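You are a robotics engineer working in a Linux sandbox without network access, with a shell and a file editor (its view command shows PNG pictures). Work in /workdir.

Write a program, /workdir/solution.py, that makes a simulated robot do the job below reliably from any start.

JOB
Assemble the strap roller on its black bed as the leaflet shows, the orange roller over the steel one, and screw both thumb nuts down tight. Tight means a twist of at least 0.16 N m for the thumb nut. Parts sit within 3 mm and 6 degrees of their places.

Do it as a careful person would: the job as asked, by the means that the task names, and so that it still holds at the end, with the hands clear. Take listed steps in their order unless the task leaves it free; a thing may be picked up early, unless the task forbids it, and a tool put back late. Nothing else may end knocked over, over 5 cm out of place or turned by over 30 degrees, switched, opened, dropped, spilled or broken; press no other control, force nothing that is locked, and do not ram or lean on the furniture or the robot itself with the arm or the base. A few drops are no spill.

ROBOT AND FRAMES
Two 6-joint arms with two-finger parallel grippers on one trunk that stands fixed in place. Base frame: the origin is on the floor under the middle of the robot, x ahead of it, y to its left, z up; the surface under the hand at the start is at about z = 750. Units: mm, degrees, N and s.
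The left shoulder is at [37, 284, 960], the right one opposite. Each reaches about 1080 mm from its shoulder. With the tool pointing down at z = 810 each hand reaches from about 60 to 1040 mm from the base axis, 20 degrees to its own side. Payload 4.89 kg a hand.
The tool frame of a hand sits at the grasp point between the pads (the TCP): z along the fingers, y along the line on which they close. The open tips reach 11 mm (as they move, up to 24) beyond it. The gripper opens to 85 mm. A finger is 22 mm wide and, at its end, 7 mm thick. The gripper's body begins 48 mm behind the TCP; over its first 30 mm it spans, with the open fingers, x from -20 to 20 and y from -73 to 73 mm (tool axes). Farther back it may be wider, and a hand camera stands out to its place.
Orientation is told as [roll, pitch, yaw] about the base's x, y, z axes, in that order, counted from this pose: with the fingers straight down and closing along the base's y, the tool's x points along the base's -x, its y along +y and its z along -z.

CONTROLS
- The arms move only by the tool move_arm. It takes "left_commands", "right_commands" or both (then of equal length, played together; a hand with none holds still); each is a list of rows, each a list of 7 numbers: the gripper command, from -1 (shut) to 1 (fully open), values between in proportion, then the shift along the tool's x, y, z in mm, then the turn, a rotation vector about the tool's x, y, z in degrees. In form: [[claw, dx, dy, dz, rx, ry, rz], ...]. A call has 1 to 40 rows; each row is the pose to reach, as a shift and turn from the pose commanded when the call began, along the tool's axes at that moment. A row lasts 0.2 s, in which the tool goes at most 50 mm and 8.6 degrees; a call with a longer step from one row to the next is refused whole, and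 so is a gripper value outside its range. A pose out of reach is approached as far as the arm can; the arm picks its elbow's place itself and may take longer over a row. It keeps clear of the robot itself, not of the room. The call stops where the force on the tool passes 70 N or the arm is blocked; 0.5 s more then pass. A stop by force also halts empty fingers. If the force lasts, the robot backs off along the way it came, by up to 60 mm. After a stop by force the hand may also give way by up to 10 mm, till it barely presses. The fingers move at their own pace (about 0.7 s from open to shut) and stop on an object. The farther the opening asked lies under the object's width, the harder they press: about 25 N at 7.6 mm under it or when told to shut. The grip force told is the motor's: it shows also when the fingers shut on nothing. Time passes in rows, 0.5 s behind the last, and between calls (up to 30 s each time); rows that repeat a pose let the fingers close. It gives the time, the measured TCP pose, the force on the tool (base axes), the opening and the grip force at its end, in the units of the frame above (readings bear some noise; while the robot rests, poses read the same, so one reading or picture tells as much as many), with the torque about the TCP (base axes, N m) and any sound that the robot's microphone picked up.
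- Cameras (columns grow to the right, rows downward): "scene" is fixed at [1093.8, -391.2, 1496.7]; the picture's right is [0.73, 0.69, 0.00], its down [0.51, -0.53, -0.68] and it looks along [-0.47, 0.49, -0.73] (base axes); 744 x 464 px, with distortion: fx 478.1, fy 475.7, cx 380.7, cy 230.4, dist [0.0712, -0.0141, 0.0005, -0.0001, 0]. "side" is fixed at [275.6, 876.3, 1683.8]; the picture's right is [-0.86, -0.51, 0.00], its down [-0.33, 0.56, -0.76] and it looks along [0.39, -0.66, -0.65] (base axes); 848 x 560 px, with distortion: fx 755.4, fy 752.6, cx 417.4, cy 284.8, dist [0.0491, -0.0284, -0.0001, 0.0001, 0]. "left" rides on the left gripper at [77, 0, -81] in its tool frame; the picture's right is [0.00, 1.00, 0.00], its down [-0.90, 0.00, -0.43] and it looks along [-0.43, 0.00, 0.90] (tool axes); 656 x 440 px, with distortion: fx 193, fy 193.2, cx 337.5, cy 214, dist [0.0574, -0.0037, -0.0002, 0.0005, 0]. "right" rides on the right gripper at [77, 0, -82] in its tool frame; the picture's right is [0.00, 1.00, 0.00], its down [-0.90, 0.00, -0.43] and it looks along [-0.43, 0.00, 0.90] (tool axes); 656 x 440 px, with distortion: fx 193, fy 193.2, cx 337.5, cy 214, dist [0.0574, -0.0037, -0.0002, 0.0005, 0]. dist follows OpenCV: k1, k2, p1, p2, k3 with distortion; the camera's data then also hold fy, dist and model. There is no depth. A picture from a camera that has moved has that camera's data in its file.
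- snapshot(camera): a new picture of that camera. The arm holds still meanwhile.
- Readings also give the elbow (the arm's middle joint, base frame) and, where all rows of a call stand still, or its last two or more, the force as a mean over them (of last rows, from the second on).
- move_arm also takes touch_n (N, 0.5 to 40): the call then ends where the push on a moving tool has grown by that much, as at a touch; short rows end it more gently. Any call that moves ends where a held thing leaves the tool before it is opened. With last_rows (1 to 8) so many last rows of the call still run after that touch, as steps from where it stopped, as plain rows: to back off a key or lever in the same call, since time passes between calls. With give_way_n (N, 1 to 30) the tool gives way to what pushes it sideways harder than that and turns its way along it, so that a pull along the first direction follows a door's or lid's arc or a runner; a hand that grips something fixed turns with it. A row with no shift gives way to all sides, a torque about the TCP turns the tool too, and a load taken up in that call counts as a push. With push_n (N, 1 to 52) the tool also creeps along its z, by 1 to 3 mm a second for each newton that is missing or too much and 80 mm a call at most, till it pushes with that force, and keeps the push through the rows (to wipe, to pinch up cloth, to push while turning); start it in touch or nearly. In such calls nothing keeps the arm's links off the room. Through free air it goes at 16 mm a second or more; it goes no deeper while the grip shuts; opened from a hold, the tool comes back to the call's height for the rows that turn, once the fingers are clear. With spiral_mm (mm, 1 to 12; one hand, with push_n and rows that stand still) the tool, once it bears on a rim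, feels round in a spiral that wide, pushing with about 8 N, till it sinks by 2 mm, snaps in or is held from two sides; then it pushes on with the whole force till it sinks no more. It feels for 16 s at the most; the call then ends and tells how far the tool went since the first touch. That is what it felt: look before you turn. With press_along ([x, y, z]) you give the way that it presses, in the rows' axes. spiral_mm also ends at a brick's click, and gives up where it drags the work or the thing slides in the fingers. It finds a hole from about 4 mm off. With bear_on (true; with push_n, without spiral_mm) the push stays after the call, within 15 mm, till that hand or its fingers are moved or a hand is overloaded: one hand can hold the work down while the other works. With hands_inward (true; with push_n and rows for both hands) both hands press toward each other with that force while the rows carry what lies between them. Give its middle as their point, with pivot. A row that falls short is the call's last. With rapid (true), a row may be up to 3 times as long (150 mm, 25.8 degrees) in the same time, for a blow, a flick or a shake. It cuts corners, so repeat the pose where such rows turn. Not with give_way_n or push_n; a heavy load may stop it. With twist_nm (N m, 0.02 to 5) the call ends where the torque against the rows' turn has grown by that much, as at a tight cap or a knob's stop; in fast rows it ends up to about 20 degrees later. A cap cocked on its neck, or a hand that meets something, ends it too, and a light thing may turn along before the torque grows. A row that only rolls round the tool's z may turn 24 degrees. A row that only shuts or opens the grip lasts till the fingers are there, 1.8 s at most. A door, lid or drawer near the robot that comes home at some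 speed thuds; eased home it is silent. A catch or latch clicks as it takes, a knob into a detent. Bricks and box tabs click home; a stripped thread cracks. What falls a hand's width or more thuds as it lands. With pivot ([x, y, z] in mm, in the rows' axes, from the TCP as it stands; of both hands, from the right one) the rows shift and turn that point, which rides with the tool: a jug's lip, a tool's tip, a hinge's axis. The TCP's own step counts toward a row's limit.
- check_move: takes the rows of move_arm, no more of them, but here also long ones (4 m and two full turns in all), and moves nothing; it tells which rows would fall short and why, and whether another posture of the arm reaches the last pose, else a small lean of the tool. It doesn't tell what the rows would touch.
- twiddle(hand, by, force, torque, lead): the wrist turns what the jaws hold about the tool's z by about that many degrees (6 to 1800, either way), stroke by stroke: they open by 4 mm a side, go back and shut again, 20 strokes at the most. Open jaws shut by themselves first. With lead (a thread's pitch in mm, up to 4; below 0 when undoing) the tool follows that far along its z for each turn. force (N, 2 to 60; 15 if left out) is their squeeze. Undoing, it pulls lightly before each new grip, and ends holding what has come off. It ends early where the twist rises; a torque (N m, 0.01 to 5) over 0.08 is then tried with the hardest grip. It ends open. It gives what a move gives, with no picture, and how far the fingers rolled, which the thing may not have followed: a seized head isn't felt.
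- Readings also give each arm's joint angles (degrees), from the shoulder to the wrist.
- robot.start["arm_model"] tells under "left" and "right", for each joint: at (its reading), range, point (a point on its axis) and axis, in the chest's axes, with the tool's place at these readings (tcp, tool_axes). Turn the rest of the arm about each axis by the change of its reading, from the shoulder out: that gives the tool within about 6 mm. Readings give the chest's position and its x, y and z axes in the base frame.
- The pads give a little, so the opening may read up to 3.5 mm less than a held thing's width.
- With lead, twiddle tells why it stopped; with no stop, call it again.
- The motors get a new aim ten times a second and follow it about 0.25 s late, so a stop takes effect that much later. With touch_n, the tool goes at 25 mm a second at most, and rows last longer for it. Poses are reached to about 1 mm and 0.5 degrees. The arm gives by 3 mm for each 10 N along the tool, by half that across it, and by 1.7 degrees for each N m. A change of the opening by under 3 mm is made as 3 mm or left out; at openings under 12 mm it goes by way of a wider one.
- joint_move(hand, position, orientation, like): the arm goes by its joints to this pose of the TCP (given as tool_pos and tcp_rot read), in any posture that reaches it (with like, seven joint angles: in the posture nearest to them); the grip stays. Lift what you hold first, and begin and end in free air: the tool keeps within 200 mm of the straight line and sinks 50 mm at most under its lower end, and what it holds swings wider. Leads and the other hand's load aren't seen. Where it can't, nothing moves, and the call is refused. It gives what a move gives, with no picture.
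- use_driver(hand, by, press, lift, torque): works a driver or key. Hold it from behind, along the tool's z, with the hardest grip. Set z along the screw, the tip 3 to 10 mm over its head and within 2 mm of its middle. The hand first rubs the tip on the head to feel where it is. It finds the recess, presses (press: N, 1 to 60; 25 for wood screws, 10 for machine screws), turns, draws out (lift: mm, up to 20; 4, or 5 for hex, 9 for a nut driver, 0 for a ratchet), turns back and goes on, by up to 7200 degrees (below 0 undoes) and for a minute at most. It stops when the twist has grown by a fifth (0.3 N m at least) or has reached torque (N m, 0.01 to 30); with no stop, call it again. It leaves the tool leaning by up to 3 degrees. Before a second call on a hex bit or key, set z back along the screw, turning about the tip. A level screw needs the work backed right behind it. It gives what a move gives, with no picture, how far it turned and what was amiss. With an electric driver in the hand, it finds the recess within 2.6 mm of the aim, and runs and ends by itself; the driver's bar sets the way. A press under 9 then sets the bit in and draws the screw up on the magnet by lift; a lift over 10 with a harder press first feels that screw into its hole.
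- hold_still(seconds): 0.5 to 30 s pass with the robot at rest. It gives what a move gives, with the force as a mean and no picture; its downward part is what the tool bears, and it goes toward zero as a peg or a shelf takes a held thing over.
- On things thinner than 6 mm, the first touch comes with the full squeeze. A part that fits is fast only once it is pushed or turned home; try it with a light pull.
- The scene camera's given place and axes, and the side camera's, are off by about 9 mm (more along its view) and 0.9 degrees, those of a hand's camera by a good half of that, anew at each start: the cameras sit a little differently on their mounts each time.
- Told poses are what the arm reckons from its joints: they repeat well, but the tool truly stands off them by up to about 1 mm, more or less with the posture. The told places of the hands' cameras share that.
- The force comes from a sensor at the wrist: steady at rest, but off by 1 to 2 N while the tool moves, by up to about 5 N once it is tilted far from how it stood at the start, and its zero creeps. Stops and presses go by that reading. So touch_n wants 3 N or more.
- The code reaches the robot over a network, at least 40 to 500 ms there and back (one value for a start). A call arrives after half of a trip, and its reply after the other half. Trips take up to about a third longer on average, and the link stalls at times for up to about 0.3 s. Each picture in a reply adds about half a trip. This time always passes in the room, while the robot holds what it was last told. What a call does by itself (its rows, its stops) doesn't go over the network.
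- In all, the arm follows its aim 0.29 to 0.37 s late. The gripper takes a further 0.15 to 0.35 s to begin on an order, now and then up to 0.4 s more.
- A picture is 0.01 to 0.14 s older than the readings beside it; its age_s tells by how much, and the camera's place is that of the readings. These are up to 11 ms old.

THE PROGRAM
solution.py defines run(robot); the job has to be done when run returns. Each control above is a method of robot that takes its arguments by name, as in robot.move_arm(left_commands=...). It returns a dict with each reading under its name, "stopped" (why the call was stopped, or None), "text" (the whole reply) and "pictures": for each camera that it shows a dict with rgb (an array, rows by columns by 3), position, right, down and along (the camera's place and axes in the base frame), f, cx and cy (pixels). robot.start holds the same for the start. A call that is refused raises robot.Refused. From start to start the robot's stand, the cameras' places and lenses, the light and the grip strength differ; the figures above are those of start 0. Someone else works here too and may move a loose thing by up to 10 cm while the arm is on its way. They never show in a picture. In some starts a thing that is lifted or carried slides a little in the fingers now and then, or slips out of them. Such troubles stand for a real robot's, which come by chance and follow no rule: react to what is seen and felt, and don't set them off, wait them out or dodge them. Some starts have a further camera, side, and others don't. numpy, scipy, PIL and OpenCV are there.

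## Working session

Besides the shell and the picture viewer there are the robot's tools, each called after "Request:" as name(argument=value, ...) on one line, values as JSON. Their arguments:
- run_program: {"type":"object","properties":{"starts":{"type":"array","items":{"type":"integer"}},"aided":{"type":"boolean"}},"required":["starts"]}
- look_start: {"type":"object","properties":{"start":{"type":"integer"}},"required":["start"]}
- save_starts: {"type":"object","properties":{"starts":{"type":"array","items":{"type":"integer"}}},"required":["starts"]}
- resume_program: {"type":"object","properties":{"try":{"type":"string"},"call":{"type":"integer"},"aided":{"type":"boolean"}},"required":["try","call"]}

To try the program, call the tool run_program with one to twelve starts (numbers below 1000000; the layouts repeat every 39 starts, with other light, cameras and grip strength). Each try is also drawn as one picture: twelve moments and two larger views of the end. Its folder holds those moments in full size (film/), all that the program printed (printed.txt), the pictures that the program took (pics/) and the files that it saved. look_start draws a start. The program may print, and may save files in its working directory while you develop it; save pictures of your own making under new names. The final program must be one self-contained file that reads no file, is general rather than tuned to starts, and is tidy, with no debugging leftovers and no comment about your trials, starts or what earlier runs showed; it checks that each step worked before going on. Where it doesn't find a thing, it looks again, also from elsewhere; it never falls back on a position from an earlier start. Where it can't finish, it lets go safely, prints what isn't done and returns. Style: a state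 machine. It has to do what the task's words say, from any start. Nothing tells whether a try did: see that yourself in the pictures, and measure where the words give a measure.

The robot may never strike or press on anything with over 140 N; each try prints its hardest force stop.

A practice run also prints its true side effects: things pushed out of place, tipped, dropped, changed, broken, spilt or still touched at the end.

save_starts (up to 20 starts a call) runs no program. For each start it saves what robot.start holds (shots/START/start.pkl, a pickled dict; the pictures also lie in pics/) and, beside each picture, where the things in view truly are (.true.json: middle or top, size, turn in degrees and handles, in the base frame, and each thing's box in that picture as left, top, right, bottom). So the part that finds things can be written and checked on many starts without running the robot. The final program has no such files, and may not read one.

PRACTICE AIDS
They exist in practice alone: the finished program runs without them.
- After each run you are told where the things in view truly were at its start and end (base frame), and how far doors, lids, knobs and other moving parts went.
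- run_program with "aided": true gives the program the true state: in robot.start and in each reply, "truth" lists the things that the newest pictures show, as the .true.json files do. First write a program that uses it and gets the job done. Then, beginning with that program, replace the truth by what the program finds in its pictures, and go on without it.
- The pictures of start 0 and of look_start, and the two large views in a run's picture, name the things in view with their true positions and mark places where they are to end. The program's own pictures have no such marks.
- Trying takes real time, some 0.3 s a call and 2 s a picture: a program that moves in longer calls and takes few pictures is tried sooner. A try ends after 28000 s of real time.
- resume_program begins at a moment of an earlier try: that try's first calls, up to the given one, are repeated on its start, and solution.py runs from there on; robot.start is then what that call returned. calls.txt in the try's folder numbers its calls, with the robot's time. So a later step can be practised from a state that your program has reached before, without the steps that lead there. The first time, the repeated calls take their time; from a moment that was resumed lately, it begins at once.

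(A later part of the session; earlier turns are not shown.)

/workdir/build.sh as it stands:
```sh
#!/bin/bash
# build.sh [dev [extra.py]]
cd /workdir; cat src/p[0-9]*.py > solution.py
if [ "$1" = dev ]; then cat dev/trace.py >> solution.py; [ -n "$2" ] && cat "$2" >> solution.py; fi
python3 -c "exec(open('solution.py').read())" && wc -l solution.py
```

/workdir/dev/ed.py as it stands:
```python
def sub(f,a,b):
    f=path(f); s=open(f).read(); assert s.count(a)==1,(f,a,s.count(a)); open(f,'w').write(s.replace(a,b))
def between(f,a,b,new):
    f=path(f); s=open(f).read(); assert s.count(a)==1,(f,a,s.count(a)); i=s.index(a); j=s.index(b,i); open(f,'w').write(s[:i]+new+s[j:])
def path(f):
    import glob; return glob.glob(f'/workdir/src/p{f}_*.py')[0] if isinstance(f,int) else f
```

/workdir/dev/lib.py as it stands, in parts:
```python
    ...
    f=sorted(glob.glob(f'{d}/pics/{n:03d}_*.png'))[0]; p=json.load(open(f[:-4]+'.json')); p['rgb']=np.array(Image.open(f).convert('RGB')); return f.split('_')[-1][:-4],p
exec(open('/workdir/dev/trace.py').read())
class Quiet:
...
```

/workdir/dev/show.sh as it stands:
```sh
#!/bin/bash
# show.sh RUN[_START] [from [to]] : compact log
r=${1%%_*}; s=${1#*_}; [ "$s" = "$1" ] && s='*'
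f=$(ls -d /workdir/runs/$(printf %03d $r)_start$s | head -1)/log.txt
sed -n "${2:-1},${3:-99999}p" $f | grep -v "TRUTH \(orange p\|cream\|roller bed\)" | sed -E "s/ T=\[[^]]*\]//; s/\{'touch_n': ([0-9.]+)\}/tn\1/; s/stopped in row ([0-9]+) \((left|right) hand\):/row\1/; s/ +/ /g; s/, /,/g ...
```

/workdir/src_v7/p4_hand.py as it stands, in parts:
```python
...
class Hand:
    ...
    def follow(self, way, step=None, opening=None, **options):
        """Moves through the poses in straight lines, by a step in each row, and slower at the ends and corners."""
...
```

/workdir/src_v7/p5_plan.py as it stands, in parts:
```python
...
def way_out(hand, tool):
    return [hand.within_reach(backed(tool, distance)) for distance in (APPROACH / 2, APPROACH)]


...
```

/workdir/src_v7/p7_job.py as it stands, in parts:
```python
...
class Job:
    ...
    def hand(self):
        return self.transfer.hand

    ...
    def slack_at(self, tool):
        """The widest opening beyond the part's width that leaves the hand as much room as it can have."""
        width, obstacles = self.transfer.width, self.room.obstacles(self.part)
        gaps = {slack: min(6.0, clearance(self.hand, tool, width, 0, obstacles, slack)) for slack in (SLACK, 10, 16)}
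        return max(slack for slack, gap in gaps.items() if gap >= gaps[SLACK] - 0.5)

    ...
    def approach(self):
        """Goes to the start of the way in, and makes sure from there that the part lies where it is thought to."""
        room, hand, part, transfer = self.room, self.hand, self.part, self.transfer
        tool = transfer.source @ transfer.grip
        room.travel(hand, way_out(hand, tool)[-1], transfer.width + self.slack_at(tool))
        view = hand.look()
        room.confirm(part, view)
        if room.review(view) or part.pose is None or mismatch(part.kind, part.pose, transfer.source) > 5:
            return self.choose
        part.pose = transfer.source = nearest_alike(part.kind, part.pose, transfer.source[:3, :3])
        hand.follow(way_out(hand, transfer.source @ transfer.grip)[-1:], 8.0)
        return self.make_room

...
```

```bash
cd /workdir && n=$(grep -n "did not close" runs/024_start51/log.txt | head -1 | cut -d: -f1); W=200 dev/show.sh 24_51 $((n-16)) $((n+105))
```

```text
 #211 pic 43 right [759.5,-23.0,889.8] [0.6,0.0,0.0]
 best nut of 10 ev=0.69 [758.59 -30.68 782.46 -0.01 0.05 -4.91] 
 best nut of 4 none
 best nut of 10 ev=0.69 [758.65 -30.65 782.64 0.61 -0.51 -67.98] 
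== choose [left thumb nut] #211 t=540.2
 PLAN left thumb nut left w29.0 cost 0.8 lean 0 0 seat=True target [822.04 166.15 910.09 0.01 0. 89.89] 0.1s
== approach [left thumb nut] #211 t=540.2
 #212 t=551.2 move r n=17 p=[430.4,-380.1,1100.7] r=[0.0,0.0,0.1] F=[0.5,0.4,-0.5] o=84.8 
 #213 t=556.5 move l n=16 p=[758.2,-30.7,859.4] r=[0.0,0.3,-34.8] F=[0.1,0.8,0.2] o=45.2 
 #215 pic 44 left [758.2,-30.7,859.4] [-0.1,1.0,0.1]
 best nut of 3 ev=0.70 [759.22 -30.93 782.47 -0.01 0.05 -7.03] d=[ 0.63 -0.24 0. -0.01 -0. -2.12]
 #216 t=560.2 move l n=1 p=[759.3,-30.1,859.4] r=[0.0,0.2,-37.0] F=[-0.4,0.6,0.2] o=45.2 
== make_room [left thumb nut] #216 t=560.2
== grasp [left thumb nut] #216 t=560.2
 #217 t=564.7 move l n=14 tn5.0 p=[759.4,-30.3,804.5] r=[0.0,0.2,-37.0] F=[-0.3,0.7,0.8] o=45.2 
 #218 t=567.7 move l n=2 p=[759.2,-31.3,804.7] r=[0.0,0.2,-37.1] F=[-0.1,0.5,0.4] o=0.0 
 TROUBLE Trouble('the fingers did not close on the part')
left thumb nut: the fingers did not close on the part
== recover [left thumb nut] #218 t=567.7
 #219 t=569.9 move l n=2 p=[759.2,-31.3,804.6] r=[0.0,0.2,-37.0] F=[-0.4,0.6,0.2] o=34.1 
 #220 t=572.2 move l n=6 p=[759.1,-31.1,859.2] r=[0.0,0.2,-37.0] F=[-0.1,0.5,-0.2] o=34.1 
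== choose [left thumb nut] #220 t=572.2
== search [left thumb nut] #220 t=572.2
 #221 t=577.1 move l n=18 p=[430.5,379.6,1100.0] r=[-0.2,0.1,-0.1] F=[0.0,0.1,-0.5] o=34.1 
 #222 t=581.7 move r n=17 p=[761.7,-38.3,889.4] r=[0.3,-10.0,99.8] F=[0.4,0.0,-0.2] o=84.8 
 #224 pic 45 right [761.5,-38.6,889.6] [0.3,0.1,0.1]
 #225 t=588.4 move r n=17 p=[732.6,-32.2,887.1] r=[-0.1,-19.8,-0.1] F=[0.6,0.3,-0.5] o=84.8 
 #227 pic 46 right [732.4,-32.0,887.0] [0.7,0.6,-0.8]
 #228 t=595.9 move r n=17 p=[759.7,-22.7,889.9] r=[0.0,-10.2,-99.9] F=[0.4,0.3,0.1] o=84.8 
 #230 pic 47 right [759.2,-22.9,889.5] [0.4,0.3,0.3]
 best nut of 10 ev=0.20 [730.25 -57.35 764.09 72.86 -63.37 -63.46] 
 best nut of 4 none
 best nut of 0 none
 #231 t=605.3 move r n=8 p=[755.6,-23.7,947.5] r=[-0.1,-0.2,-70.2] F=[0.1,0.4,-0.2] o=84.8 
 #233 pic 48 right [755.6,-23.7,947.4] [0.2,0.4,-0.6]
 #234 t=611.5 move r n=13 p=[695.1,-32.4,935.0] r=[0.1,-20.0,-0.1] F=[0.9,0.7,-0.5] o=84.8 
 #236 pic 49 right [695.2,-32.5,934.8] [0.7,0.4,-0.4]
 #237 t=617.4 move r n=13 p=[757.8,-39.0,947.4] r=[0.1,0.1,70.3] F=[0.0,0.3,-0.1] o=84.8 
 #239 pic 50 right [757.8,-38.9,947.6] [0.3,0.3,-0.1]
 best nut of 10 ev=0.65 [828.27 -6.45 782.18 -0.02 0.05 -1.2 ] 
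 best nut of 4 ev=0.12 [821.52 165.76 907.42 0.01 0.07 0.07] 
 best nut of 9 ev=0.65 [827.61 -7. 783.11 -2.96 3.13 31.08] 
 #240 t=627.0 move r n=7 p=[830.5,-13.8,889.0] r=[0.0,-9.9,99.9] F=[0.5,0.2,0.1] o=84.8 
 #242 pic 51 right [830.4,-13.9,889.1] [0.1,0.2,0.2]
 #243 t=634.4 move r n=18 p=[768.7,-12.6,913.8] r=[2.0,-23.3,-0.6] F=[0.8,0.4,-0.5] o=84.8 
 #245 pic 52 right [768.7,-12.6,913.8] [0.9,0.4,-0.6]
 #246 t=642.6 move r n=24 p=[815.4,-6.2,888.9] r=[6.3,-5.2,-100.7] F=[1.0,0.2,-0.1] o=84.8 
 #248 pic 53 right [815.5,-6.1,889.0] [0.7,0.4,0.0]
 best nut of 10 ev=0.63 [827.94 -6.3 782.44 -0.02 0.05 8.42] 
 best nut of 4 ev=0.15 [821.85 167.09 917.65 2.16 -0.68 -0.41] 
 best nut of 9 ev=0.66 [828.49 -5.95 782.69 6.29 -2.97 -63.67] 
== choose [left thumb nut] #248 t=644.1
 PLAN left thumb nut left w29.0 cost 8.5 lean 3 3 seat=True target [822.04 166.15 910.09 -0. 0.01 -90.11] 1.2s
== approach [left thumb nut] #248 t=644.1
 #249 t=658.9 move r n=17 p=[429.8,-379.9,1101.0] r=[0.2,0.0,-0.1] F=[0.8,0.2,-0.2] o=84.8 
 #250 t=664.2 move l n=21 p=[830.7,-9.0,858.8] r=[-0.1,2.9,-51.4] F=[-0.3,0.3,0.3] o=44.7 
 #252 pic 54 left [830.8,-9.0,858.8] [0.0,0.6,0.3]
 best nut of 3 ev=0.73 [828.53 -6.18 782.41 -0.02 0.05 22.43] d=[ 0.59 0.12 -0.03 0.01 0. 14.01]
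 best nut of 1 ev=0.73 [828.53 -6.19 782.4 -0.02 0.05 22.63] d=[-0. -0.01 -0. -0. -0. 0.2 ]
 #253 t=668.7 move l n=3 p=[831.2,-8.2,859.0] r=[0.0,2.9,-37.7] F=[-0.4,0.5,0.2] o=44.7 
== make_room [left thumb nut] #253 t=668.7
== grasp [left thumb nut] #253 t=668.7
 #254 t=672.2 move l n=14 tn5.0 p=[829.1,-7.3,819.2] r=[0.1,2.9,-37.7] F=[0.2,0.5,0.8] o=44.7 row12 TOUCH
 TROUBLE Trouble('the fingers met something on their way in')
left thumb nut: the fingers met something on their way in
== recover [left thumb nut] #254 t=672.2
 #255 t=673.8 move l n=2 p=[829.2,-7.3,819.1] r=[0.0,2.9,-37.7] F=[0.1,0.4,0.9] o=44.7 
 #256 t=676.2 move l n=6 p=[832.1,-8.6,873.7] r=[0.0,2.9,-37.7] F=[0.0,0.5,-0.3] o=44.7 
== choose [left thumb nut] #256 t=676.2
== search [left thumb nut] #256 t=676.2
 #257 t=681.4 move l n=20 p=[429.8,380.3,1099.8] r=[-0.2,0.0,-0.1] F=[0.2,0.0,0.0] o=44.7 
 #258 t=686.0 move r n=17 p=[831.2,-14.3,888.3] r=[0.2,-9.9,99.7] F=[0.0,0.1,-0.1] o=84.8 
 #260 pic 55 right [831.1,-14.1,888.7] [0.1,0.2,-0.2]
 #261 t=692.8 move r n=17 p=[769.0,-12.2,914.9] r=[2.2,-23.5,-0.5] F=[1.1,0.3,-0.4] o=84.8 
 #263 pic 56 right [769.1,-12.2,914.9] [1.2,0.2,-0.3]
 #264 t=700.9 move r n=24 p=[815.3,-5.8,889.3] r=[6.4,-5.1,-100.7] F=[1.0,0.6,0.4] o=84.8 
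 #266 pic 57 right [815.3,-5.8,889.4] [0.8,0.7,0.6]
 best nut of 10 ev=0.64 [828.08 -6.18 782.26 -0.01 0.05 9.1 ] 
 best nut of 4 ev=0.18 [822.24 166.41 908.84 -4.5 1.77 -0.19] 
 best nut of 4 ev=0.37 [832.86 -7.7 779.34 -34.55 -10.16 102.5 ] 
== choose [left thumb nut] #266 t=702.9
 PLAN left thumb nut left w29.0 cost 9.0 lean 3 3 seat=True target [822.04 166.15 910.09 -0. 0.01 -90.11] 1.1s
== approach [left thumb nut] #266 t=702.9
 #267 t=713.4 move r n=17 p=[430.7,-381.2,1100.0] r=[0.3,-0.1,0.3] F=[0.3,0.5,-0.3] o=84.8 
 #268 t=718.8 move l n=21 p=[830.2,-8.8,859.6] r=[0.2,3.0,-50.6] F=[0.3,0.2,0.4] o=38.7 
 #270 pic 58 left [830.3,-8.8,859.7] [0.2,0.4,0.4]
 best nut of 3 ev=0.72 [828.74 -6.45 782.26 -0.01 0.05 21. ] d=[ 0.66 -0.26 0. 0.01 -0. 11.91]
 #271 t=722.8 move l n=3 p=[831.3,-8.8,858.8] r=[0.2,3.0,-39.2] F=[-0.3,0.3,0.1] o=38.7 
== make_room [left thumb nut] #271 t=722.8
== grasp [left thumb nut] #271 t=722.8
 #272 t=726.9 move l n=14 tn5.0 p=[829.3,-7.5,804.4] r=[0.2,3.0,-39.2] F=[0.1,0.4,0.7] o=38.7 
 #273 t=728.9 move l n=2 p=[829.3,-7.5,804.4] r=[0.2,3.0,-39.2] F=[0.2,0.6,0.7] o=27.6 
 #274 t=731.0 move l n=5 tn15.0 p=[829.4,-7.5,829.4] r=[0.2,3.0,-39.2] F=[0.3,0.4,-1.1] o=27.6 
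== carry [left thumb nut] #274 t=731.0
 #275 t=736.3 move l n=20 p=[863.0,166.1,963.9] r=[0.0,3.2,-0.2] F=[0.0,0.6,-1.2] o=27.6 
== align [left thumb nut] #275 t=736.3
 #277 pic 59 left [863.1,166.1,963.9] [0.3,0.8,-1.2]
 best nut of 1 ev=0.59 [ 0.44 0.14 21.76 -124.73 125.73 -3.79] d=[ 0.5 0.14 -0.41 0.04 -0.77 -0.25]
 best nut of 3 ev=0.59 [ -0.14 0.14 22.51 -124.48 125.5 -4.27] d=[-0.08 0.14 0.34 0.05 -1.23 -0.26]
 best bed of 1 ev=0.77 [809.84 104.72 773.57 -0.01 0.02 -0.01] d=[-0.07 -0.47 -0.01 -0.01 0.01 0.1 ]
 #278 t=741.9 move l n=7 p=[823.2,165.1,951.9] r=[0.2,3.6,-0.2] F=[0.1,0.3,-0.4] o=27.6 
 #279 t=743.3 move l n=1 p=[823.2,165.1,951.9] r=[0.2,3.6,-0.2] F=[0.0,0.5,-0.3] o=27.6 
 settled err [-0.53 -0.38 0.15 -0.06 -0.18 0.25]
== lower [left thumb nut] #279 t=743.3
 #280 t=745.9 move l n=9 tn5.0 p=[824.0,166.1,940.6] r=[0.2,3.6,-0.2] F=[1.0,0.7,1.0] o=27.6 row8 TOUCH
 height 8.84 off [ 0.33 0.59 8.84 -0.06 -0.18 0.25]
== run_down [left thumb nut] #280 t=745.9
 #281 t=749.3 move l n=7 {'twist_nm': 0.12} p=[823.0,165.6,940.5] r=[-2.1,-3.8,-150.2] F=[-2.2,0.8,-3.0] o=28.1 
 #282 t=751.7 move l n=2 p=[823.1,165.7,940.5] r=[-2.2,-3.6,-150.3] F=[0.1,0.5,-0.1] o=38.0 
 #283 t=755.4 move l n=13 p=[824.1,165.5,940.3] r=[1.8,-3.4,149.5] F=[-0.1,0.5,-0.3] o=38.0 
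 #284 t=757.7 move l n=2 p=[824.2,165.8,940.3] r=[1.7,-3.4,149.4] F=[0.9,1.3,0.0] o=29.6 
 #285 t=761.4 move l n=13 {'twist_nm': 0.12} p=[823.5,165.9,939.5] r=[-2.0,-3.1,-150.3] F=[-0.4,0.5,0.0] o=28.1 
 #286 t=763.3 move l n=2 p=[823.5,166.0,939.5] r=[-2.0,-3.1,-150.3] F=[-0.1,0.5,-0.3] o=38.0 
 #287 t=767.0 move l n=13 p=[823.5,166.1,939.1] r=[1.6,-3.4,149.7] F=[0.1,0.2,-0.1] o=38.0 
 #288 t=768.9 move l n=2 p=[823.5,166.2,939.3] r=[1.6,-3.4,149.7] F=[0.4,0.5,0.2] o=29.6 
 #289 t=773.0 move l n=13 {'twist_nm': 0.12} p=[823.6,165.8,938.5] r=[-2.2,-3.0,-150.6] F=[1.9,3.4,-0.1] o=28.1 
 #290 t=774.7 move l n=2 p=[823.5,165.5,938.4] r=[-2.1,-3.1,-150.5] F=[0.0,0.6,0.1] o=38.0 
 #291 t=778.5 move l n=13 p=[823.4,165.5,938.6] r=[1.5,-3.4,149.6] F=[-0.3,0.3,0.0] o=38.0 
 #292 t=781.0 move l n=2 p=[823.6,165.8,938.6] r=[1.5,-3.5,149.5] F=[0.7,1.3,0.2] o=29.6 
 #293 t=784.7 move l n=13 {'twist_nm': 0.12} p=[823.9,166.0,937.2] r=[-2.3,-2.8,-150.4] F=[-0.6,3.4,1.3] o=28.1 
 #294 t=786.7 move l n=2 p=[823.6,165.2,937.4] r=[-2.1,-3.0,-150.6] F=[0.4,0.2,0.0] o=38.0 
 #295 t=790.5 move l n=13 p=[823.4,165.0,937.6] r=[1.6,-3.4,149.6] F=[-0.8,0.0,-0.2] o=38.0 
```

```bash
cd /workdir && n=$(grep -n "did not close" runs/024_start53/log.txt | head -1 | cut -d: -f1); W=200 dev/show.sh 24_53 $((n-14)) $((n+24)); echo ....; n=$(grep -n "== search \[left thumb nut\] #186" runs/024_start56/log.txt | head -1 | cut -d: -f1); W=200 dev/show.sh 24_56 $((n-10)) $((n+45))
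```

```text
== choose [left thumb nut] #185 t=442.1
 PLAN left thumb nut right w29.0 cost 7.8 lean 0 0 seat=False target [759.89 -80.89 781.66 0.06 0.04 -89.99] 0.5s
== approach [left thumb nut] #185 t=442.1
 #186 t=447.4 move l n=16 p=[429.8,379.8,1101.0] r=[0.1,-0.1,-0.1] F=[0.3,-0.1,0.6] o=33.9 
 #187 t=451.4 move r n=15 p=[868.4,-277.9,859.2] r=[-0.3,-0.1,11.1] F=[0.0,-0.4,-0.3] o=44.9 
 #189 pic 39 right [868.4,-277.9,859.5] [0.2,0.1,-0.1]
 best nut of 3 ev=0.77 [ 867.44 -275.23 781.65 0.04 0.07 12.67] d=[ 0.29 0.32 0.01 0. -0. 1.53]
 best nut of 1 ev=0.73 [ 867.39 -335.74 781.59 0.04 0.06 -12.85] d=[ 0.2 0.02 0. -0. -0. -1.82]
 best nut of 1 ev=0.77 [ 867.44 -275.23 781.65 0.04 0.07 12.83] d=[ 0. -0. 0. 0. -0. 0.16]
 #190 t=454.3 move r n=1 p=[867.6,-275.0,859.4] r=[0.1,0.2,12.6] F=[0.2,-0.2,0.2] o=44.9 
== make_room [left thumb nut] #190 t=454.3
== grasp [left thumb nut] #190 t=454.3
 #191 t=458.1 move r n=14 tn5.0 p=[868.0,-275.2,804.2] r=[0.1,0.2,12.6] F=[0.2,-0.1,0.0] o=44.9 
 #192 t=460.0 move r n=2 p=[867.9,-275.1,804.2] r=[0.1,0.2,12.6] F=[0.1,-0.2,-0.4] o=0.0 
 TROUBLE Trouble('the fingers did not close on the part')
left thumb nut: the fingers did not close on the part
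== recover [left thumb nut] #192 t=460.0
 #193 t=462.0 move r n=2 p=[867.9,-275.2,804.2] r=[0.1,0.2,12.6] F=[0.2,-0.3,0.1] o=33.9 
 #194 t=464.9 move r n=6 p=[867.6,-275.2,859.2] r=[0.1,0.2,12.6] F=[0.3,0.0,-0.2] o=33.9 
== choose [left thumb nut] #194 t=464.9
== search [left thumb nut] #194 t=464.9
 #195 t=470.3 move r n=22 p=[871.4,-287.0,895.6] r=[0.0,-9.7,100.1] F=[0.5,-0.1,-0.5] o=85.0 
 #197 pic 40 right [871.4,-287.1,895.6] [0.8,0.1,-0.3]
 #198 t=476.3 move r n=17 p=[836.2,-276.4,892.1] r=[-0.1,-20.1,0.1] F=[-0.5,0.4,-0.3] o=85.0 
 #200 pic 41 right [836.2,-276.4,891.8] [-0.4,-0.1,-0.3]
 #201 t=482.4 move r n=17 p=[867.6,-262.9,895.6] r=[0.1,-10.0,-100.0] F=[-0.4,0.1,0.3] o=85.0 
 #203 pic 42 right [867.6,-262.9,895.7] [-0.4,0.0,0.1]
 best nut of 10 ev=0.16 [ 823.59 -256.85 787.6 69.93 -68.33 -68.4 ] 
 best nut of 4 none
 best nut of 8 ev=0.68 [ 807.87 -257.1 782.7 0.14 0.78 37.29] 
== choose [left thumb nut] #203 t=483.7
 PLAN left thumb nut right w29.0 cost 8.1 lean 1 0 seat=False target [759.89 -80.89 781.66 0.06 0.04 -89.99] 0.5s
== approach [left thumb nut] #203 t=483.7
 #204 t=495.1 move r n=27 p=[808.7,-256.8,859.9] r=[0.8,0.4,67.4] F=[0.2,-0.5,-0.3] o=45.2 
 #206 pic 43 right [808.7,-256.9,859.9] [0.5,-0.4,-0.2]
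 best nut of 3 ev=0.59 [ 807.43 -257.03 782.71 0.15 0.78 37.77] d=[-0.45 0.07 0.01 0.01 -0. 0.48]
 best nut of 1 ev=0.72 [ 867.27 -335.07 781.59 0.04 0.06 -13.5 ] d=[ 0.07 0.69 0. 0. -0. -2.48]
 best nut of 1 ev=0.58 [ 807.43 -257.02 782.71 0.15 0.78 37.83] d=[ 0.01 0.01 0. 0. -0. 0.06]
 best guide of 1 ev=0.76 [ 779.73 -324.98 796.88 -0.08 0.11 90.09] d=[-0.13 0.19 0.04 0. 0. 0.05]
....
 CHECK bridge bar off [-0.43 -0.27 0.08 0.09 -0.05 0.42] seated True
== choose [left thumb nut] #182 t=410.2
 PLAN left thumb nut right w29.0 cost 7.7 lean 0 0 seat=False target [810.08 -30.22 781.9 -0.04 0.01 89.98] 0.5s
== approach [left thumb nut] #182 t=410.2
 #183 t=415.3 move l n=16 p=[430.2,380.9,1099.3] r=[-0.1,-0.2,-0.1] F=[0.9,-0.4,0.2] o=34.0 
 #184 t=420.1 move r n=16 p=[916.5,-225.1,857.6] r=[0.1,0.3,17.4] F=[-0.9,-0.1,0.6] o=45.2 
 #186 pic 36 right [916.5,-225.0,857.6] [-0.9,-0.2,0.5]
 best nut of 3 ev=0.11 [ 921.3 -227.54 781.97 0. 0.02 41.69] d=[ 3.96 -2.49 0. 0.01 0. 24.11]
 best nut of 1 ev=0.74 [ 917.43 -284.93 781.8 -0.02 0.02 15.92] d=[ 0.03 0.38 0. -0. -0. -0.11]
== choose [left thumb nut] #186 t=421.4
== search [left thumb nut] #186 t=421.4
 #187 t=426.1 move r n=17 p=[917.2,-238.4,892.0] r=[-0.2,-9.9,100.3] F=[-0.7,-0.3,0.6] o=85.2 
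 #189 pic 37 right [917.2,-238.4,892.0] [-0.5,0.0,0.7]
 #190 t=432.0 move r n=17 p=[885.4,-222.3,888.0] r=[-0.3,-20.0,0.2] F=[-0.3,-0.6,0.0] o=85.2 
 #192 pic 38 right [885.4,-222.3,887.8] [-0.5,-0.5,0.0]
 #193 t=437.9 move r n=17 p=[914.3,-213.7,891.7] r=[4.1,-8.4,-100.3] F=[-1.3,-0.5,-0.1] o=85.2 
 #195 pic 39 right [914.3,-213.7,891.9] [-1.1,-0.5,-0.3]
 best nut of 10 ev=0.62 [ 874.89 -200.2 782.41 -0.02 0.02 16.45] 
 best nut of 4 none
 best nut of 7 ev=0.63 [ 874.91 -200.15 782.71 0.64 0.56 -105.46] 
== choose [left thumb nut] #195 t=440.0
 PLAN left thumb nut right w29.0 cost 8.2 lean 0 0 seat=False target [810.08 -30.22 781.9 -0.04 0.01 89.98] 0.4s
== approach [left thumb nut] #195 t=440.0
 #196 t=452.0 move r n=28 p=[874.9,-200.1,859.2] r=[-0.2,0.3,76.6] F=[-0.4,-0.6,0.6] o=45.2 
 #198 pic 40 right [874.9,-200.0,859.4] [-0.2,-0.5,0.4]
 best nut of 3 ev=0.39 [ 874.22 -200.34 782.43 -0.02 0.03 15.75] d=[-0.67 -0.14 0.02 0. 0. -0.69]
 best nut of 1 ev=0.75 [ 916.95 -285.41 781.8 -0.02 0.02 15.76] d=[-0.45 -0.1 0. 0. -0. -0.28]
 best guide of 1 ev=0.75 [ 829.35 -275.16 796.92 -0.08 0.02 90.29] d=[-0.76 -0.47 0.01 0. 0. 0.43]
== choose [left thumb nut] #198 t=453.2
== search [left thumb nut] #198 t=453.2
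 #199 t=456.5 move r n=9 p=[873.9,-213.3,892.6] r=[-0.2,-9.7,100.1] F=[-0.4,0.2,0.4] o=85.2 
 #201 pic 41 right [874.0,-213.4,892.6] [-0.7,0.1,0.2]
 #202 t=462.2 move r n=17 p=[842.6,-197.9,888.3] r=[-0.1,-20.3,0.3] F=[-0.1,-0.7,-0.2] o=85.2 
 #204 pic 42 right [842.5,-198.0,888.3] [-0.2,-0.5,0.2]
 #205 t=468.7 move r n=17 p=[879.6,-187.5,892.6] r=[0.2,-10.0,-100.0] F=[-1.2,-0.5,-0.2] o=85.2 
 #207 pic 43 right [879.6,-187.6,892.5] [-1.0,-0.6,0.5]
 best nut of 10 ev=0.65 [ 874.77 -200.33 782.47 -0.02 0.02 12.76] 
 best nut of 4 none
 best nut of 10 ev=0.64 [ 874.99 -200.22 782.78 2.61 -0.17 -141.06] 
== choose [left thumb nut] #207 t=469.9
 PLAN left thumb nut right w29.0 cost 8.2 lean 0 0 seat=False target [810.08 -30.22 781.9 -0.04 0.01 89.98] 0.5s
== approach [left thumb nut] #207 t=469.9
 #208 t=478.6 move r n=11 p=[874.5,-200.4,859.6] r=[0.1,-0.4,-47.1] F=[-0.3,-0.4,0.3] o=33.6 
 #210 pic 44 right [874.5,-200.3,859.4] [-0.2,-0.6,0.7]
 best nut of 3 ev=0.79 [ 875.05 -200.04 782.47 -0.02 0.02 19.55] d=[ 0.27 0.29 0. 0. -0. 6.79]
 #211 t=481.6 move r n=2 p=[874.4,-200.3,859.4] r=[0.1,-0.4,-40.1] F=[-0.8,-0.1,0.4] o=33.6 
== make_room [left thumb nut] #211 t=481.6
== grasp [left thumb nut] #211 t=481.6
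 #212 t=485.3 move r n=14 tn5.0 p=[874.9,-200.1,804.9] r=[0.1,-0.4,-40.2] F=[-0.3,-0.5,0.6] o=33.6 
 #213 t=487.0 move r n=2 p=[874.9,-200.2,805.1] r=[0.1,-0.4,-40.2] F=[-0.6,-0.9,0.8] o=30.0 
 #214 t=489.6 move r n=5 tn15.0 p=[874.8,-200.2,829.4] r=[0.1,-0.4,-40.2] F=[-0.7,-0.6,-0.5] o=30.0 
== carry [left thumb nut] #214 t=489.6
 #215 t=493.1 move r n=13 p=[829.4,-30.0,819.3] r=[-0.1,0.0,0.1] F=[-0.6,-1.1,0.0] o=30.0 
== align [left thumb nut] #215 t=493.1
 #217 pic 45 right [829.4,-30.1,819.4] [-0.6,-1.0,-0.2]
 best nut of 1 ev=0.67 [ -0.21 0.45 22.56 -126.6 -127.56 0.23] d=[-0.36 0.45 -0.07 -0.03 -0.1 0.18]
```

```bash
cd /workdir && cat > /tmp/e4.py <<'EOF'
import sys; sys.path.insert(0,'/workdir/dev')
from ed import *
sub(7,'''        hand.follow(way_out(hand, transfer.source @ transfer.grip)[-1:], 8.0)
''','''        tool = transfer.source @ transfer.grip
        hand.follow(way_out(hand, tool)[-1:], 8.0, transfer.width + self.slack_at(tool))
''')
EOF
python3 /tmp/e4.py && awk 'length>120{print FILENAME":"FNR": "length}' src/*.py; ./build.sh dev; (for i in $(seq 1 400); do echo $(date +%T) $(free -m | awk '/Mem/{print $3,$7}'); sleep 10; done > /tmp/mem.txt 2>&1 &)
```

```text
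2142 solution.py
```

Request:
run_program(starts=[30,32,35,39,48,55,57,60,61,62,63,64])

```text
start 30: the program ran to its end; ended at 1056 s after 389 calls; force stops 0; side effects: none; picture: runs/025_start30/film.png
truly, at the start (base frame, mm): slotted cheek middle [855.0, 205.0, 811.0], turned 90.0 degrees; brass pressure pad middle [773.0, 205.0, 788.0], turned -90.0 degrees; slotted cheek middle [855.0, -77.0, 811.0], turned 0.0 degrees; brass pressure pad middle [773.0, -72.0, 788.0], turned -90.0 degrees; steel roller middle [867.0, -180.0, 793.0], turned -166.0 degrees; rubber roller middle [807.0, -180.0, 793.0], turned -166.0 degrees; bridge bar middle [755.0, -190.0, 788.0], turned -90.0 degrees; strap guide middle [780.0, -325.0, 797.0], turned 0.0 degrees; thumb nut middle [867.0, -275.0, 782.0], turned -90.0 degrees; thumb nut middle [867.0, -335.0, 782.0], turned -90.0 degrees; roller bed middle [810.0, 55.0, 846.0], turned -90.0 degrees; slanted cloth offcut middle [989.0, -323.0, 751.0], its own corners [[982.0, -256.0, 753.0], [956.0, -361.0, 753.0], [1056.0, -364.0, 752.0], [1022.0, -283.0, 750.0]], 100% lying open; cream project board middle [907.0, -60.0, 774.0], turned -90.0 degrees
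truly, at the end (base frame, mm): slotted cheek middle [823.0, 109.0, 836.0], turned 90.0 degrees; brass pressure pad middle [823.0, 99.0, 876.0], turned -90.0 degrees; slotted cheek middle [822.0, 1.0, 836.0], turned -90.0 degrees; brass pressure pad middle [822.0, 12.0, 876.0], turned -89.0 degrees; steel roller middle [822.0, 54.0, 825.0], turned 180.0 degrees; rubber roller middle [823.0, 55.0, 855.0], turned 170.0 degrees; bridge bar middle [823.0, 54.0, 896.0], turned -90.0 degrees; strap guide middle [780.0, 55.0, 823.0], turned 90.0 degrees; thumb nut middle [822.0, 116.0, 911.0], turned -13.0 degrees; thumb nut middle [822.0, -6.0, 911.0], turned -45.0 degrees

start 32: the program ran to its end; ended at 954 s after 336 calls; force stops 0; side effects: none; picture: runs/025_start32/film.png
truly, at the start (base frame, mm): slotted cheek middle [855.0, 255.0, 811.0], turned 90.0 degrees; brass pressure pad middle [773.0, 255.0, 788.0], turned -90.0 degrees; slotted cheek middle [855.0, -27.0, 811.0], turned 0.0 degrees; brass pressure pad middle [773.0, -22.0, 788.0], turned -90.0 degrees; steel roller middle [867.0, -130.0, 793.0], turned -166.0 degrees; rubber roller middle [807.0, -130.0, 793.0], turned -166.0 degrees; bridge bar middle [755.0, -140.0, 788.0], turned -90.0 degrees; strap guide middle [780.0, -275.0, 797.0], turned 0.0 degrees; thumb nut middle [867.0, -225.0, 782.0], turned -90.0 degrees; thumb nut middle [867.0, -285.0, 782.0], turned -90.0 degrees; roller bed middle [810.0, 105.0, 846.0], turned -90.0 degrees
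truly, at the end (base frame, mm): slotted cheek middle [822.0, 158.0, 836.0], turned 89.0 degrees; brass pressure pad middle [822.0, 147.0, 876.0], turned -92.0 degrees; slotted cheek middle [821.0, 51.0, 836.0], turned -91.0 degrees; brass pressure pad middle [821.0, 62.0, 876.0], turned -91.0 degrees; steel roller middle [822.0, 104.0, 825.0], turned 43.0 degrees; rubber roller middle [821.0, 105.0, 855.0], turned 25.0 degrees; bridge bar middle [821.0, 104.0, 896.0], turned -90.0 degrees; strap guide middle [780.0, 105.0, 823.0], turned -91.0 degrees; thumb nut middle [822.0, 165.0, 911.0], turned -79.0 degrees; thumb nut middle [821.0, 43.0, 911.0], turned -38.0 degrees

start 35: the program ran to its end; ended at 898 s after 332 calls; force stops 0; side effects: none; picture: runs/025_start35/film.png
truly, at the start (base frame, mm): slotted cheek middle [805.0, 255.0, 811.0], turned 90.0 degrees; brass pressure pad middle [723.0, 255.0, 788.0], turned -90.0 degrees; slotted cheek middle [805.0, -27.0, 811.0], turned 0.0 degrees; brass pressure pad middle [723.0, -22.0, 788.0], turned -90.0 degrees; steel roller middle [817.0, -130.0, 793.0], turned -166.0 degrees; rubber roller middle [757.0, -130.0, 793.0], turned -166.0 degrees; bridge bar middle [705.0, -140.0, 788.0], turned -90.0 degrees; strap guide middle [730.0, -275.0, 797.0], turned 0.0 degrees; thumb nut middle [817.0, -225.0, 782.0], turned -90.0 degrees; thumb nut middle [817.0, -285.0, 782.0], turned -90.0 degrees; roller bed middle [760.0, 105.0, 846.0], turned -90.0 degrees; cream project board middle [857.0, -10.0, 774.0], turned -90.0 degrees; leaflet middle [937.0, 30.0, 932.0], turned -90.0 degrees; narrow cloth offcut middle [865.0, 321.0, 751.0], its own corners [[795.0, 375.0, 751.0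], [849.0, 272.0, 752.0], [932.0, 301.0, 750.0], [934.0, 355.0, 762.0]], 100% lying open
truly, at the end (base frame, mm): slotted cheek middle [772.0, 159.0, 836.0], turned 89.0 degrees; brass pressure pad middle [772.0, 149.0, 876.0], turned -90.0 degrees; slotted cheek middle [771.0, 51.0, 836.0], turned -91.0 degrees; brass pressure pad middle [772.0, 62.0, 876.0], turned -91.0 degrees; steel roller middle [772.0, 104.0, 825.0], turned 179.0 degrees; rubber roller middle [772.0, 106.0, 855.0], turned 172.0 degrees; bridge bar middle [773.0, 105.0, 896.0], turned -90.0 degrees; strap guide middle [730.0, 105.0, 823.0], turned -90.0 degrees; thumb nut middle [772.0, 166.0, 911.0], turned -67.0 degrees; thumb nut middle [772.0, 44.0, 911.0], turned -38.0 degrees

start 39: the program ran to its end; ended at 965 s after 380 calls; force stops 0; side effects: none; picture: runs/025_start39/film.png
truly, at the start (base frame, mm): slotted cheek middle [805.0, 305.0, 811.0], turned 90.0 degrees; brass pressure pad middle [723.0, 305.0, 788.0], turned -90.0 degrees; slotted cheek middle [805.0, 23.0, 811.0], turned 0.0 degrees; brass pressure pad middle [723.0, 28.0, 788.0], turned -90.0 degrees; steel roller middle [817.0, -80.0, 793.0], turned -166.0 degrees; rubber roller middle [757.0, -80.0, 793.0], turned -166.0 degrees; bridge bar middle [705.0, -90.0, 788.0], turned -90.0 degrees; strap guide middle [730.0, -225.0, 797.0], turned 0.0 degrees; thumb nut middle [817.0, -175.0, 782.0], turned -90.0 degrees; thumb nut middle [817.0, -235.0, 782.0], turned -90.0 degrees; roller bed middle [760.0, 155.0, 846.0], turned -90.0 degrees; narrow cloth offcut middle [865.0, 371.0, 751.0], its own corners [[795.0, 425.0, 751.0], [849.0, 322.0, 752.0], [932.0, 351.0, 750.0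], [934.0, 405.0, 762.0]], 100% lying open; cream project board middle [858.0, 40.0, 774.0], turned -90.0 degrees
truly, at the end (base frame, mm): slotted cheek middle [772.0, 209.0, 836.0], turned 89.0 degrees; brass pressure pad middle [772.0, 198.0, 876.0], turned 90.0 degrees; slotted cheek middle [772.0, 101.0, 836.0], turned -90.0 degrees; brass pressure pad middle [772.0, 112.0, 876.0], turned -91.0 degrees; steel roller middle [772.0, 155.0, 825.0], turned 160.0 degrees; rubber roller middle [772.0, 155.0, 855.0], turned 164.0 degrees; bridge bar middle [773.0, 155.0, 896.0], turned -90.0 degrees; strap guide middle [731.0, 155.0, 823.0], turned 90.0 degrees; thumb nut middle [772.0, 216.0, 911.0], turned 51.0 degrees; thumb nut middle [772.0, 94.0, 911.0], turned -83.0 degrees

start 48: the program ran to its end; ended at 1090 s after 443 calls; force stops 0; side effects: none; picture: runs/025_start48/film.png
truly, at the start (base frame, mm): slotted cheek middle [905.0, 255.0, 811.0], turned 90.0 degrees; brass pressure pad middle [823.0, 255.0, 788.0], turned -90.0 degrees; slotted cheek middle [905.0, -27.0, 811.0], turned 0.0 degrees; brass pressure pad middle [823.0, -22.0, 788.0], turned -90.0 degrees; steel roller middle [917.0, -130.0, 793.0], turned -166.0 degrees; rubber roller middle [857.0, -130.0, 793.0], turned -166.0 degrees; bridge bar middle [805.0, -140.0, 788.0], turned -90.0 degrees; strap guide middle [830.0, -275.0, 797.0], turned 0.0 degrees; thumb nut middle [917.0, -225.0, 782.0], turned -90.0 degrees; thumb nut middle [917.0, -285.0, 782.0], turned -90.0 degrees
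truly, at the end (base frame, mm): slotted cheek middle [872.0, 158.0, 836.0], turned 89.0 degrees; brass pressure pad middle [872.0, 147.0, 876.0], turned 89.0 degrees; slotted cheek middle [872.0, 51.0, 836.0], turned -89.0 degrees; brass pressure pad middle [872.0, 61.0, 876.0], turned 91.0 degrees; steel roller middle [872.0, 105.0, 825.0], turned 116.0 degrees; rubber roller middle [872.0, 105.0, 855.0], turned 0.0 degrees; bridge bar middle [872.0, 104.0, 896.0], turned -90.0 degrees; strap guide middle [830.0, 105.0, 823.0], turned -90.0 degrees; thumb nut middle [872.0, 166.0, 911.0], turned -134.0 degrees; thumb nut middle [872.0, 44.0, 911.0], turned -70.0 degrees

start 55: the program ran to its end; ended at 855 s after 343 calls; force stops 0; side effects: none; picture: runs/025_start55/film.png
truly, at the start (base frame, mm): slotted cheek middle [805.0, 305.0, 811.0], turned 90.0 degrees; brass pressure pad middle [723.0, 305.0, 788.0], turned -90.0 degrees; slotted cheek middle [805.0, 23.0, 811.0], turned 0.0 degrees; brass pressure pad middle [723.0, 28.0, 788.0], turned -90.0 degrees; steel roller middle [817.0, -80.0, 793.0], turned -166.0 degrees; rubber roller middle [757.0, -80.0, 793.0], turned -166.0 degrees; bridge bar middle [705.0, -90.0, 788.0], turned -90.0 degrees; strap guide middle [730.0, -225.0, 797.0], turned 0.0 degrees; thumb nut middle [817.0, -175.0, 782.0], turned -90.0 degrees; thumb nut middle [817.0, -235.0, 782.0], turned -90.0 degrees; roller bed middle [760.0, 155.0, 846.0], turned -90.0 degrees; slanted cloth offcut middle [939.0, -223.0, 751.0], its own corners [[932.0, -156.0, 753.0], [906.0, -261.0, 753.0], [1006.0, -264.0, 752.0], [972.0, -182.0, 750.0]], 100% lying open; cream project board middle [858.0, 40.0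, 774.0], turned -90.0 degrees; narrow cloth offcut middle [865.0, 371.0, 751.0], its own corners [[795.0, 425.0, 751.0], [849.0, 322.0, 752.0], [932.0, 351.0, 750.0], [934.0, 405.0, 762.0]], 100% lying open
truly, at the end (base frame, mm): slotted cheek middle [773.0, 209.0, 836.0], turned 90.0 degrees; brass pressure pad middle [773.0, 198.0, 876.0], turned 90.0 degrees; slotted cheek middle [772.0, 101.0, 836.0], turned -91.0 degrees; brass pressure pad middle [773.0, 112.0, 876.0], turned -91.0 degrees; steel roller middle [772.0, 154.0, 825.0], turned 167.0 degrees; rubber roller middle [773.0, 154.0, 855.0], turned 170.0 degrees; bridge bar middle [773.0, 154.0, 896.0], turned -90.0 degrees; strap guide middle [730.0, 155.0, 823.0], turned 90.0 degrees; thumb nut middle [772.0, 216.0, 911.0], turned -68.0 degrees; thumb nut middle [772.0, 94.0, 911.0], turned -84.0 degrees

start 57: the program ran to its end; ended at 956 s after 373 calls; force stops 0; side effects: none; picture: runs/025_start57/film.png
truly, at the start (base frame, mm): slotted cheek middle [805.0, 205.0, 811.0], turned 90.0 degrees; brass pressure pad middle [723.0, 205.0, 788.0], turned -90.0 degrees; slotted cheek middle [805.0, -77.0, 811.0], turned 0.0 degrees; brass pressure pad middle [723.0, -72.0, 788.0], turned -90.0 degrees; steel roller middle [817.0, -180.0, 793.0], turned -166.0 degrees; rubber roller middle [757.0, -180.0, 793.0], turned -166.0 degrees; bridge bar middle [705.0, -190.0, 788.0], turned -90.0 degrees; strap guide middle [730.0, -325.0, 797.0], turned 0.0 degrees; thumb nut middle [817.0, -275.0, 782.0], turned -90.0 degrees; thumb nut middle [817.0, -335.0, 782.0], turned -90.0 degrees; roller bed middle [760.0, 55.0, 846.0], turned -90.0 degrees; cream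 project board middle [857.0, -60.0, 774.0], turned -90.0 degrees; slanted cloth offcut middle [939.0, -323.0, 751.0], its own corners [[932.0, -256.0, 753.0], [906.0, -361.0, 753.0], [1006.0, -364.0, 752.0], [972.0, -282.0, 750.0]], 100% lying open; leaflet middle [937.0, -20.0, 932.0], turned -90.0 degrees; narrow cloth offcut middle [865.0, 271.0, 751.0], its own corners [[795.0, 325.0, 751.0], [849.0, 222.0, 752.0], [932.0, 251.0, 750.0], [934.0, 305.0, 762.0]], 100% lying open
truly, at the end (base frame, mm): slotted cheek middle [772.0, 109.0, 836.0], turned 90.0 degrees; brass pressure pad middle [772.0, 98.0, 876.0], turned -89.0 degrees; slotted cheek middle [772.0, 1.0, 836.0], turned -90.0 degrees; brass pressure pad middle [773.0, 12.0, 876.0], turned -90.0 degrees; steel roller middle [772.0, 55.0, 825.0], turned 154.0 degrees; rubber roller middle [773.0, 55.0, 855.0], turned 146.0 degrees; bridge bar middle [772.0, 55.0, 896.0], turned -90.0 degrees; strap guide middle [731.0, 54.0, 823.0], turned 90.0 degrees; thumb nut middle [772.0, 116.0, 911.0], turned -82.0 degrees; thumb nut middle [772.0, -6.0, 911.0], turned -38.0 degrees

start 60: the program ran to its end; ended at 979 s after 384 calls; force stops 0; side effects: none; picture: runs/025_start60/film.png
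truly, at the start (base frame, mm): slotted cheek middle [905.0, 155.0, 811.0], turned 90.0 degrees; brass pressure pad middle [823.0, 155.0, 788.0], turned -90.0 degrees; slotted cheek middle [905.0, -127.0, 811.0], turned 0.0 degrees; brass pressure pad middle [823.0, -122.0, 788.0], turned -90.0 degrees; steel roller middle [917.0, -230.0, 793.0], turned -166.0 degrees; rubber roller middle [857.0, -230.0, 793.0], turned -166.0 degrees; bridge bar middle [805.0, -240.0, 788.0], turned -90.0 degrees; strap guide middle [830.0, -375.0, 797.0], turned 0.0 degrees; thumb nut middle [917.0, -325.0, 782.0], turned -90.0 degrees; thumb nut middle [917.0, -385.0, 782.0], turned -90.0 degrees
truly, at the end (base frame, mm): slotted cheek middle [873.0, 59.0, 836.0], turned 90.0 degrees; brass pressure pad middle [873.0, 48.0, 876.0], turned -90.0 degrees; slotted cheek middle [871.0, -49.0, 836.0], turned -91.0 degrees; brass pressure pad middle [872.0, -39.0, 876.0], turned -91.0 degrees; steel roller middle [872.0, 5.0, 825.0], turned 166.0 degrees; rubber roller middle [872.0, 4.0, 855.0], turned 168.0 degrees; bridge bar middle [873.0, 4.0, 896.0], turned -90.0 degrees; strap guide middle [830.0, 5.0, 823.0], turned -90.0 degrees; thumb nut middle [872.0, 66.0, 911.0], turned -24.0 degrees; thumb nut middle [872.0, -56.0, 911.0], turned -38.0 degrees

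start 61: the program ran to its end; ended at 808 s after 338 calls; force stops 0; side effects: none; picture: runs/025_start61/film.png
truly, at the start (base frame, mm): slotted cheek middle [855.0, 205.0, 811.0], turned 90.0 degrees; brass pressure pad middle [773.0, 205.0, 788.0], turned -90.0 degrees; slotted cheek middle [855.0, -77.0, 811.0], turned 0.0 degrees; brass pressure pad middle [773.0, -72.0, 788.0], turned -90.0 degrees; steel roller middle [867.0, -180.0, 793.0], turned -166.0 degrees; rubber roller middle [807.0, -180.0, 793.0], turned -166.0 degrees; bridge bar middle [755.0, -190.0, 788.0], turned -90.0 degrees; strap guide middle [780.0, -325.0, 797.0], turned 0.0 degrees; thumb nut middle [867.0, -275.0, 782.0], turned -90.0 degrees; thumb nut middle [867.0, -335.0, 782.0], turned -90.0 degrees; slanted cloth offcut middle [989.0, -323.0, 751.0], its own corners [[982.0, -256.0, 753.0], [956.0, -361.0, 753.0], [1056.0, -364.0, 752.0], [1022.0, -283.0, 750.0]], 100% lying open
truly, at the end (base frame, mm): slotted cheek middle [821.0, 109.0, 836.0], turned 90.0 degrees; brass pressure pad middle [822.0, 98.0, 876.0], turned -90.0 degrees; slotted cheek middle [821.0, 1.0, 836.0], turned -89.0 degrees; brass pressure pad middle [822.0, 13.0, 876.0], turned -89.0 degrees; steel roller middle [821.0, 55.0, 825.0], turned 180.0 degrees; rubber roller middle [822.0, 54.0, 855.0], turned 178.0 degrees; bridge bar middle [823.0, 54.0, 896.0], turned -90.0 degrees; strap guide middle [780.0, 55.0, 822.0], turned 89.0 degrees; thumb nut middle [822.0, 116.0, 911.0], turned -68.0 degrees; thumb nut middle [822.0, -6.0, 911.0], turned -38.0 degrees

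start 62: the program ran to its end; ended at 793 s after 346 calls; force stops 0; side effects: none; picture: runs/025_start62/film.png
truly, at the start (base frame, mm): slotted cheek middle [805.0, 255.0, 811.0], turned 90.0 degrees; brass pressure pad middle [723.0, 255.0, 788.0], turned -90.0 degrees; slotted cheek middle [805.0, -27.0, 811.0], turned 0.0 degrees; brass pressure pad middle [723.0, -22.0, 788.0], turned -90.0 degrees; steel roller middle [817.0, -130.0, 793.0], turned -166.0 degrees; rubber roller middle [757.0, -130.0, 793.0], turned -166.0 degrees; bridge bar middle [705.0, -140.0, 788.0], turned -90.0 degrees; strap guide middle [730.0, -275.0, 797.0], turned 0.0 degrees; thumb nut middle [817.0, -225.0, 782.0], turned -90.0 degrees; thumb nut middle [817.0, -285.0, 782.0], turned -90.0 degrees; roller bed middle [760.0, 105.0, 846.0], turned -90.0 degrees; narrow cloth offcut middle [865.0, 321.0, 751.0], its own corners [[795.0, 375.0, 751.0], [849.0, 272.0, 752.0], [932.0, 301.0, 750.0], [934.0, 355.0, 762.0]], 100% lying open; slanted cloth offcut middle [939.0, -273.0, 751.0], its own corners [[932.0, -206.0, 753.0], [906.0, -311.0, 753.0], [1006.0, -314.0, 752.0], [972.0, -232.0, 750.0]], 100% lying open; curl of ravelled yarn middle [903.0, 346.0, 755.0], its own corners [[904.0, 359.0, 753.0], [890.0, 346.0, 751.0], [899.0, 336.0, 755.0], [921.0, 344.0, 760.0]], 100% lying open; frayed cloth sliver middle [910.0, 368.0, 756.0], its own corners [[897.0, 381.0, 751.0], [916.0, 349.0, 761.0], [918.0, 355.0, 761.0], [906.0, 379.0, 754.0]], 100% lying open; leaflet middle [937.0, 30.0, 932.0], turned -90.0 degrees
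truly, at the end (base frame, mm): slotted cheek middle [772.0, 159.0, 836.0], turned 90.0 degrees; brass pressure pad middle [772.0, 149.0, 876.0], turned -90.0 degrees; slotted cheek middle [772.0, 52.0, 836.0], turned -91.0 degrees; brass pressure pad middle [772.0, 62.0, 876.0], turned -90.0 degrees; steel roller middle [772.0, 105.0, 825.0], turned 180.0 degrees; rubber roller middle [772.0, 106.0, 855.0], turned 159.0 degrees; bridge bar middle [772.0, 105.0, 896.0], turned -90.0 degrees; strap guide middle [730.0, 105.0, 823.0], turned -90.0 degrees; thumb nut middle [773.0, 166.0, 911.0], turned -76.0 degrees; thumb nut middle [772.0, 44.0, 911.0], turned -39.0 degrees

start 63: the program ran to its end; ended at 846 s after 336 calls; force stops 0; side effects: none; picture: runs/025_start63/film.png
truly, at the start (base frame, mm): slotted cheek middle [805.0, 305.0, 811.0], turned 90.0 degrees; brass pressure pad middle [723.0, 305.0, 788.0], turned -90.0 degrees; slotted cheek middle [805.0, 23.0, 811.0], turned 0.0 degrees; brass pressure pad middle [723.0, 28.0, 788.0], turned -90.0 degrees; steel roller middle [817.0, -80.0, 793.0], turned -166.0 degrees; rubber roller middle [757.0, -80.0, 793.0], turned -166.0 degrees; bridge bar middle [705.0, -90.0, 788.0], turned -90.0 degrees; strap guide middle [730.0, -225.0, 797.0], turned 0.0 degrees; thumb nut middle [817.0, -175.0, 782.0], turned -90.0 degrees; thumb nut middle [817.0, -235.0, 782.0], turned -90.0 degrees; roller bed middle [760.0, 155.0, 846.0], turned -90.0 degrees; cream project board middle [858.0, 40.0, 774.0], turned -90.0 degrees; leaflet middle [937.0, 80.0, 932.0], turned -90.0 degrees; narrow cloth offcut middle [865.0, 371.0, 751.0], its own corners [[795.0, 425.0, 751.0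], [849.0, 322.0, 752.0], [932.0, 351.0, 750.0], [934.0, 405.0, 762.0]], 100% lying open; curl of ravelled yarn middle [903.0, 396.0, 755.0], its own corners [[904.0, 409.0, 753.0], [890.0, 396.0, 751.0], [899.0, 386.0, 755.0], [921.0, 394.0, 760.0]], 100% lying open
truly, at the end (base frame, mm): slotted cheek middle [774.0, 209.0, 836.0], turned 89.0 degrees; brass pressure pad middle [774.0, 198.0, 876.0], turned 89.0 degrees; slotted cheek middle [772.0, 101.0, 836.0], turned -91.0 degrees; brass pressure pad middle [773.0, 113.0, 876.0], turned -90.0 degrees; steel roller middle [773.0, 154.0, 825.0], turned 51.0 degrees; rubber roller middle [773.0, 155.0, 855.0], turned 21.0 degrees; bridge bar middle [772.0, 154.0, 896.0], turned -90.0 degrees; strap guide middle [731.0, 155.0, 823.0], turned 90.0 degrees; thumb nut middle [773.0, 216.0, 911.0], turned -68.0 degrees; thumb nut middle [772.0, 94.0, 911.0], turned -83.0 degrees

start 64: the program ran to its end; ended at 1080 s after 431 calls; force stops 0; side effects: none; picture: runs/025_start64/film.png
truly, at the start (base frame, mm): slotted cheek middle [905.0, 255.0, 811.0], turned 90.0 degrees; brass pressure pad middle [823.0, 255.0, 788.0], turned -90.0 degrees; slotted cheek middle [905.0, -27.0, 811.0], turned 0.0 degrees; brass pressure pad middle [823.0, -22.0, 788.0], turned -90.0 degrees; steel roller middle [917.0, -130.0, 793.0], turned -166.0 degrees; rubber roller middle [857.0, -130.0, 793.0], turned -166.0 degrees; bridge bar middle [805.0, -140.0, 788.0], turned -90.0 degrees; strap guide middle [830.0, -275.0, 797.0], turned 0.0 degrees; thumb nut middle [917.0, -225.0, 782.0], turned -90.0 degrees; thumb nut middle [917.0, -285.0, 782.0], turned -90.0 degrees; roller bed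 middle [860.0, 105.0, 846.0], turned -90.0 degrees; cream project board middle [957.0, -10.0, 774.0], turned -90.0 degrees
truly, at the end (base frame, mm): slotted cheek middle [872.0, 158.0, 836.0], turned 89.0 degrees; brass pressure pad middle [872.0, 147.0, 876.0], turned -90.0 degrees; slotted cheek middle [871.0, 50.0, 836.0], turned -90.0 degrees; brass pressure pad middle [872.0, 62.0, 876.0], turned -90.0 degrees; steel roller middle [872.0, 104.0, 825.0], turned 158.0 degrees; rubber roller middle [872.0, 104.0, 855.0], turned 0.0 degrees; bridge bar middle [873.0, 104.0, 896.0], turned -90.0 degrees; strap guide middle [830.0, 105.0, 823.0], turned -90.0 degrees; thumb nut middle [872.0, 166.0, 911.0], turned -105.0 degrees; thumb nut middle [872.0, 44.0, 911.0], turned -74.0 degrees
```

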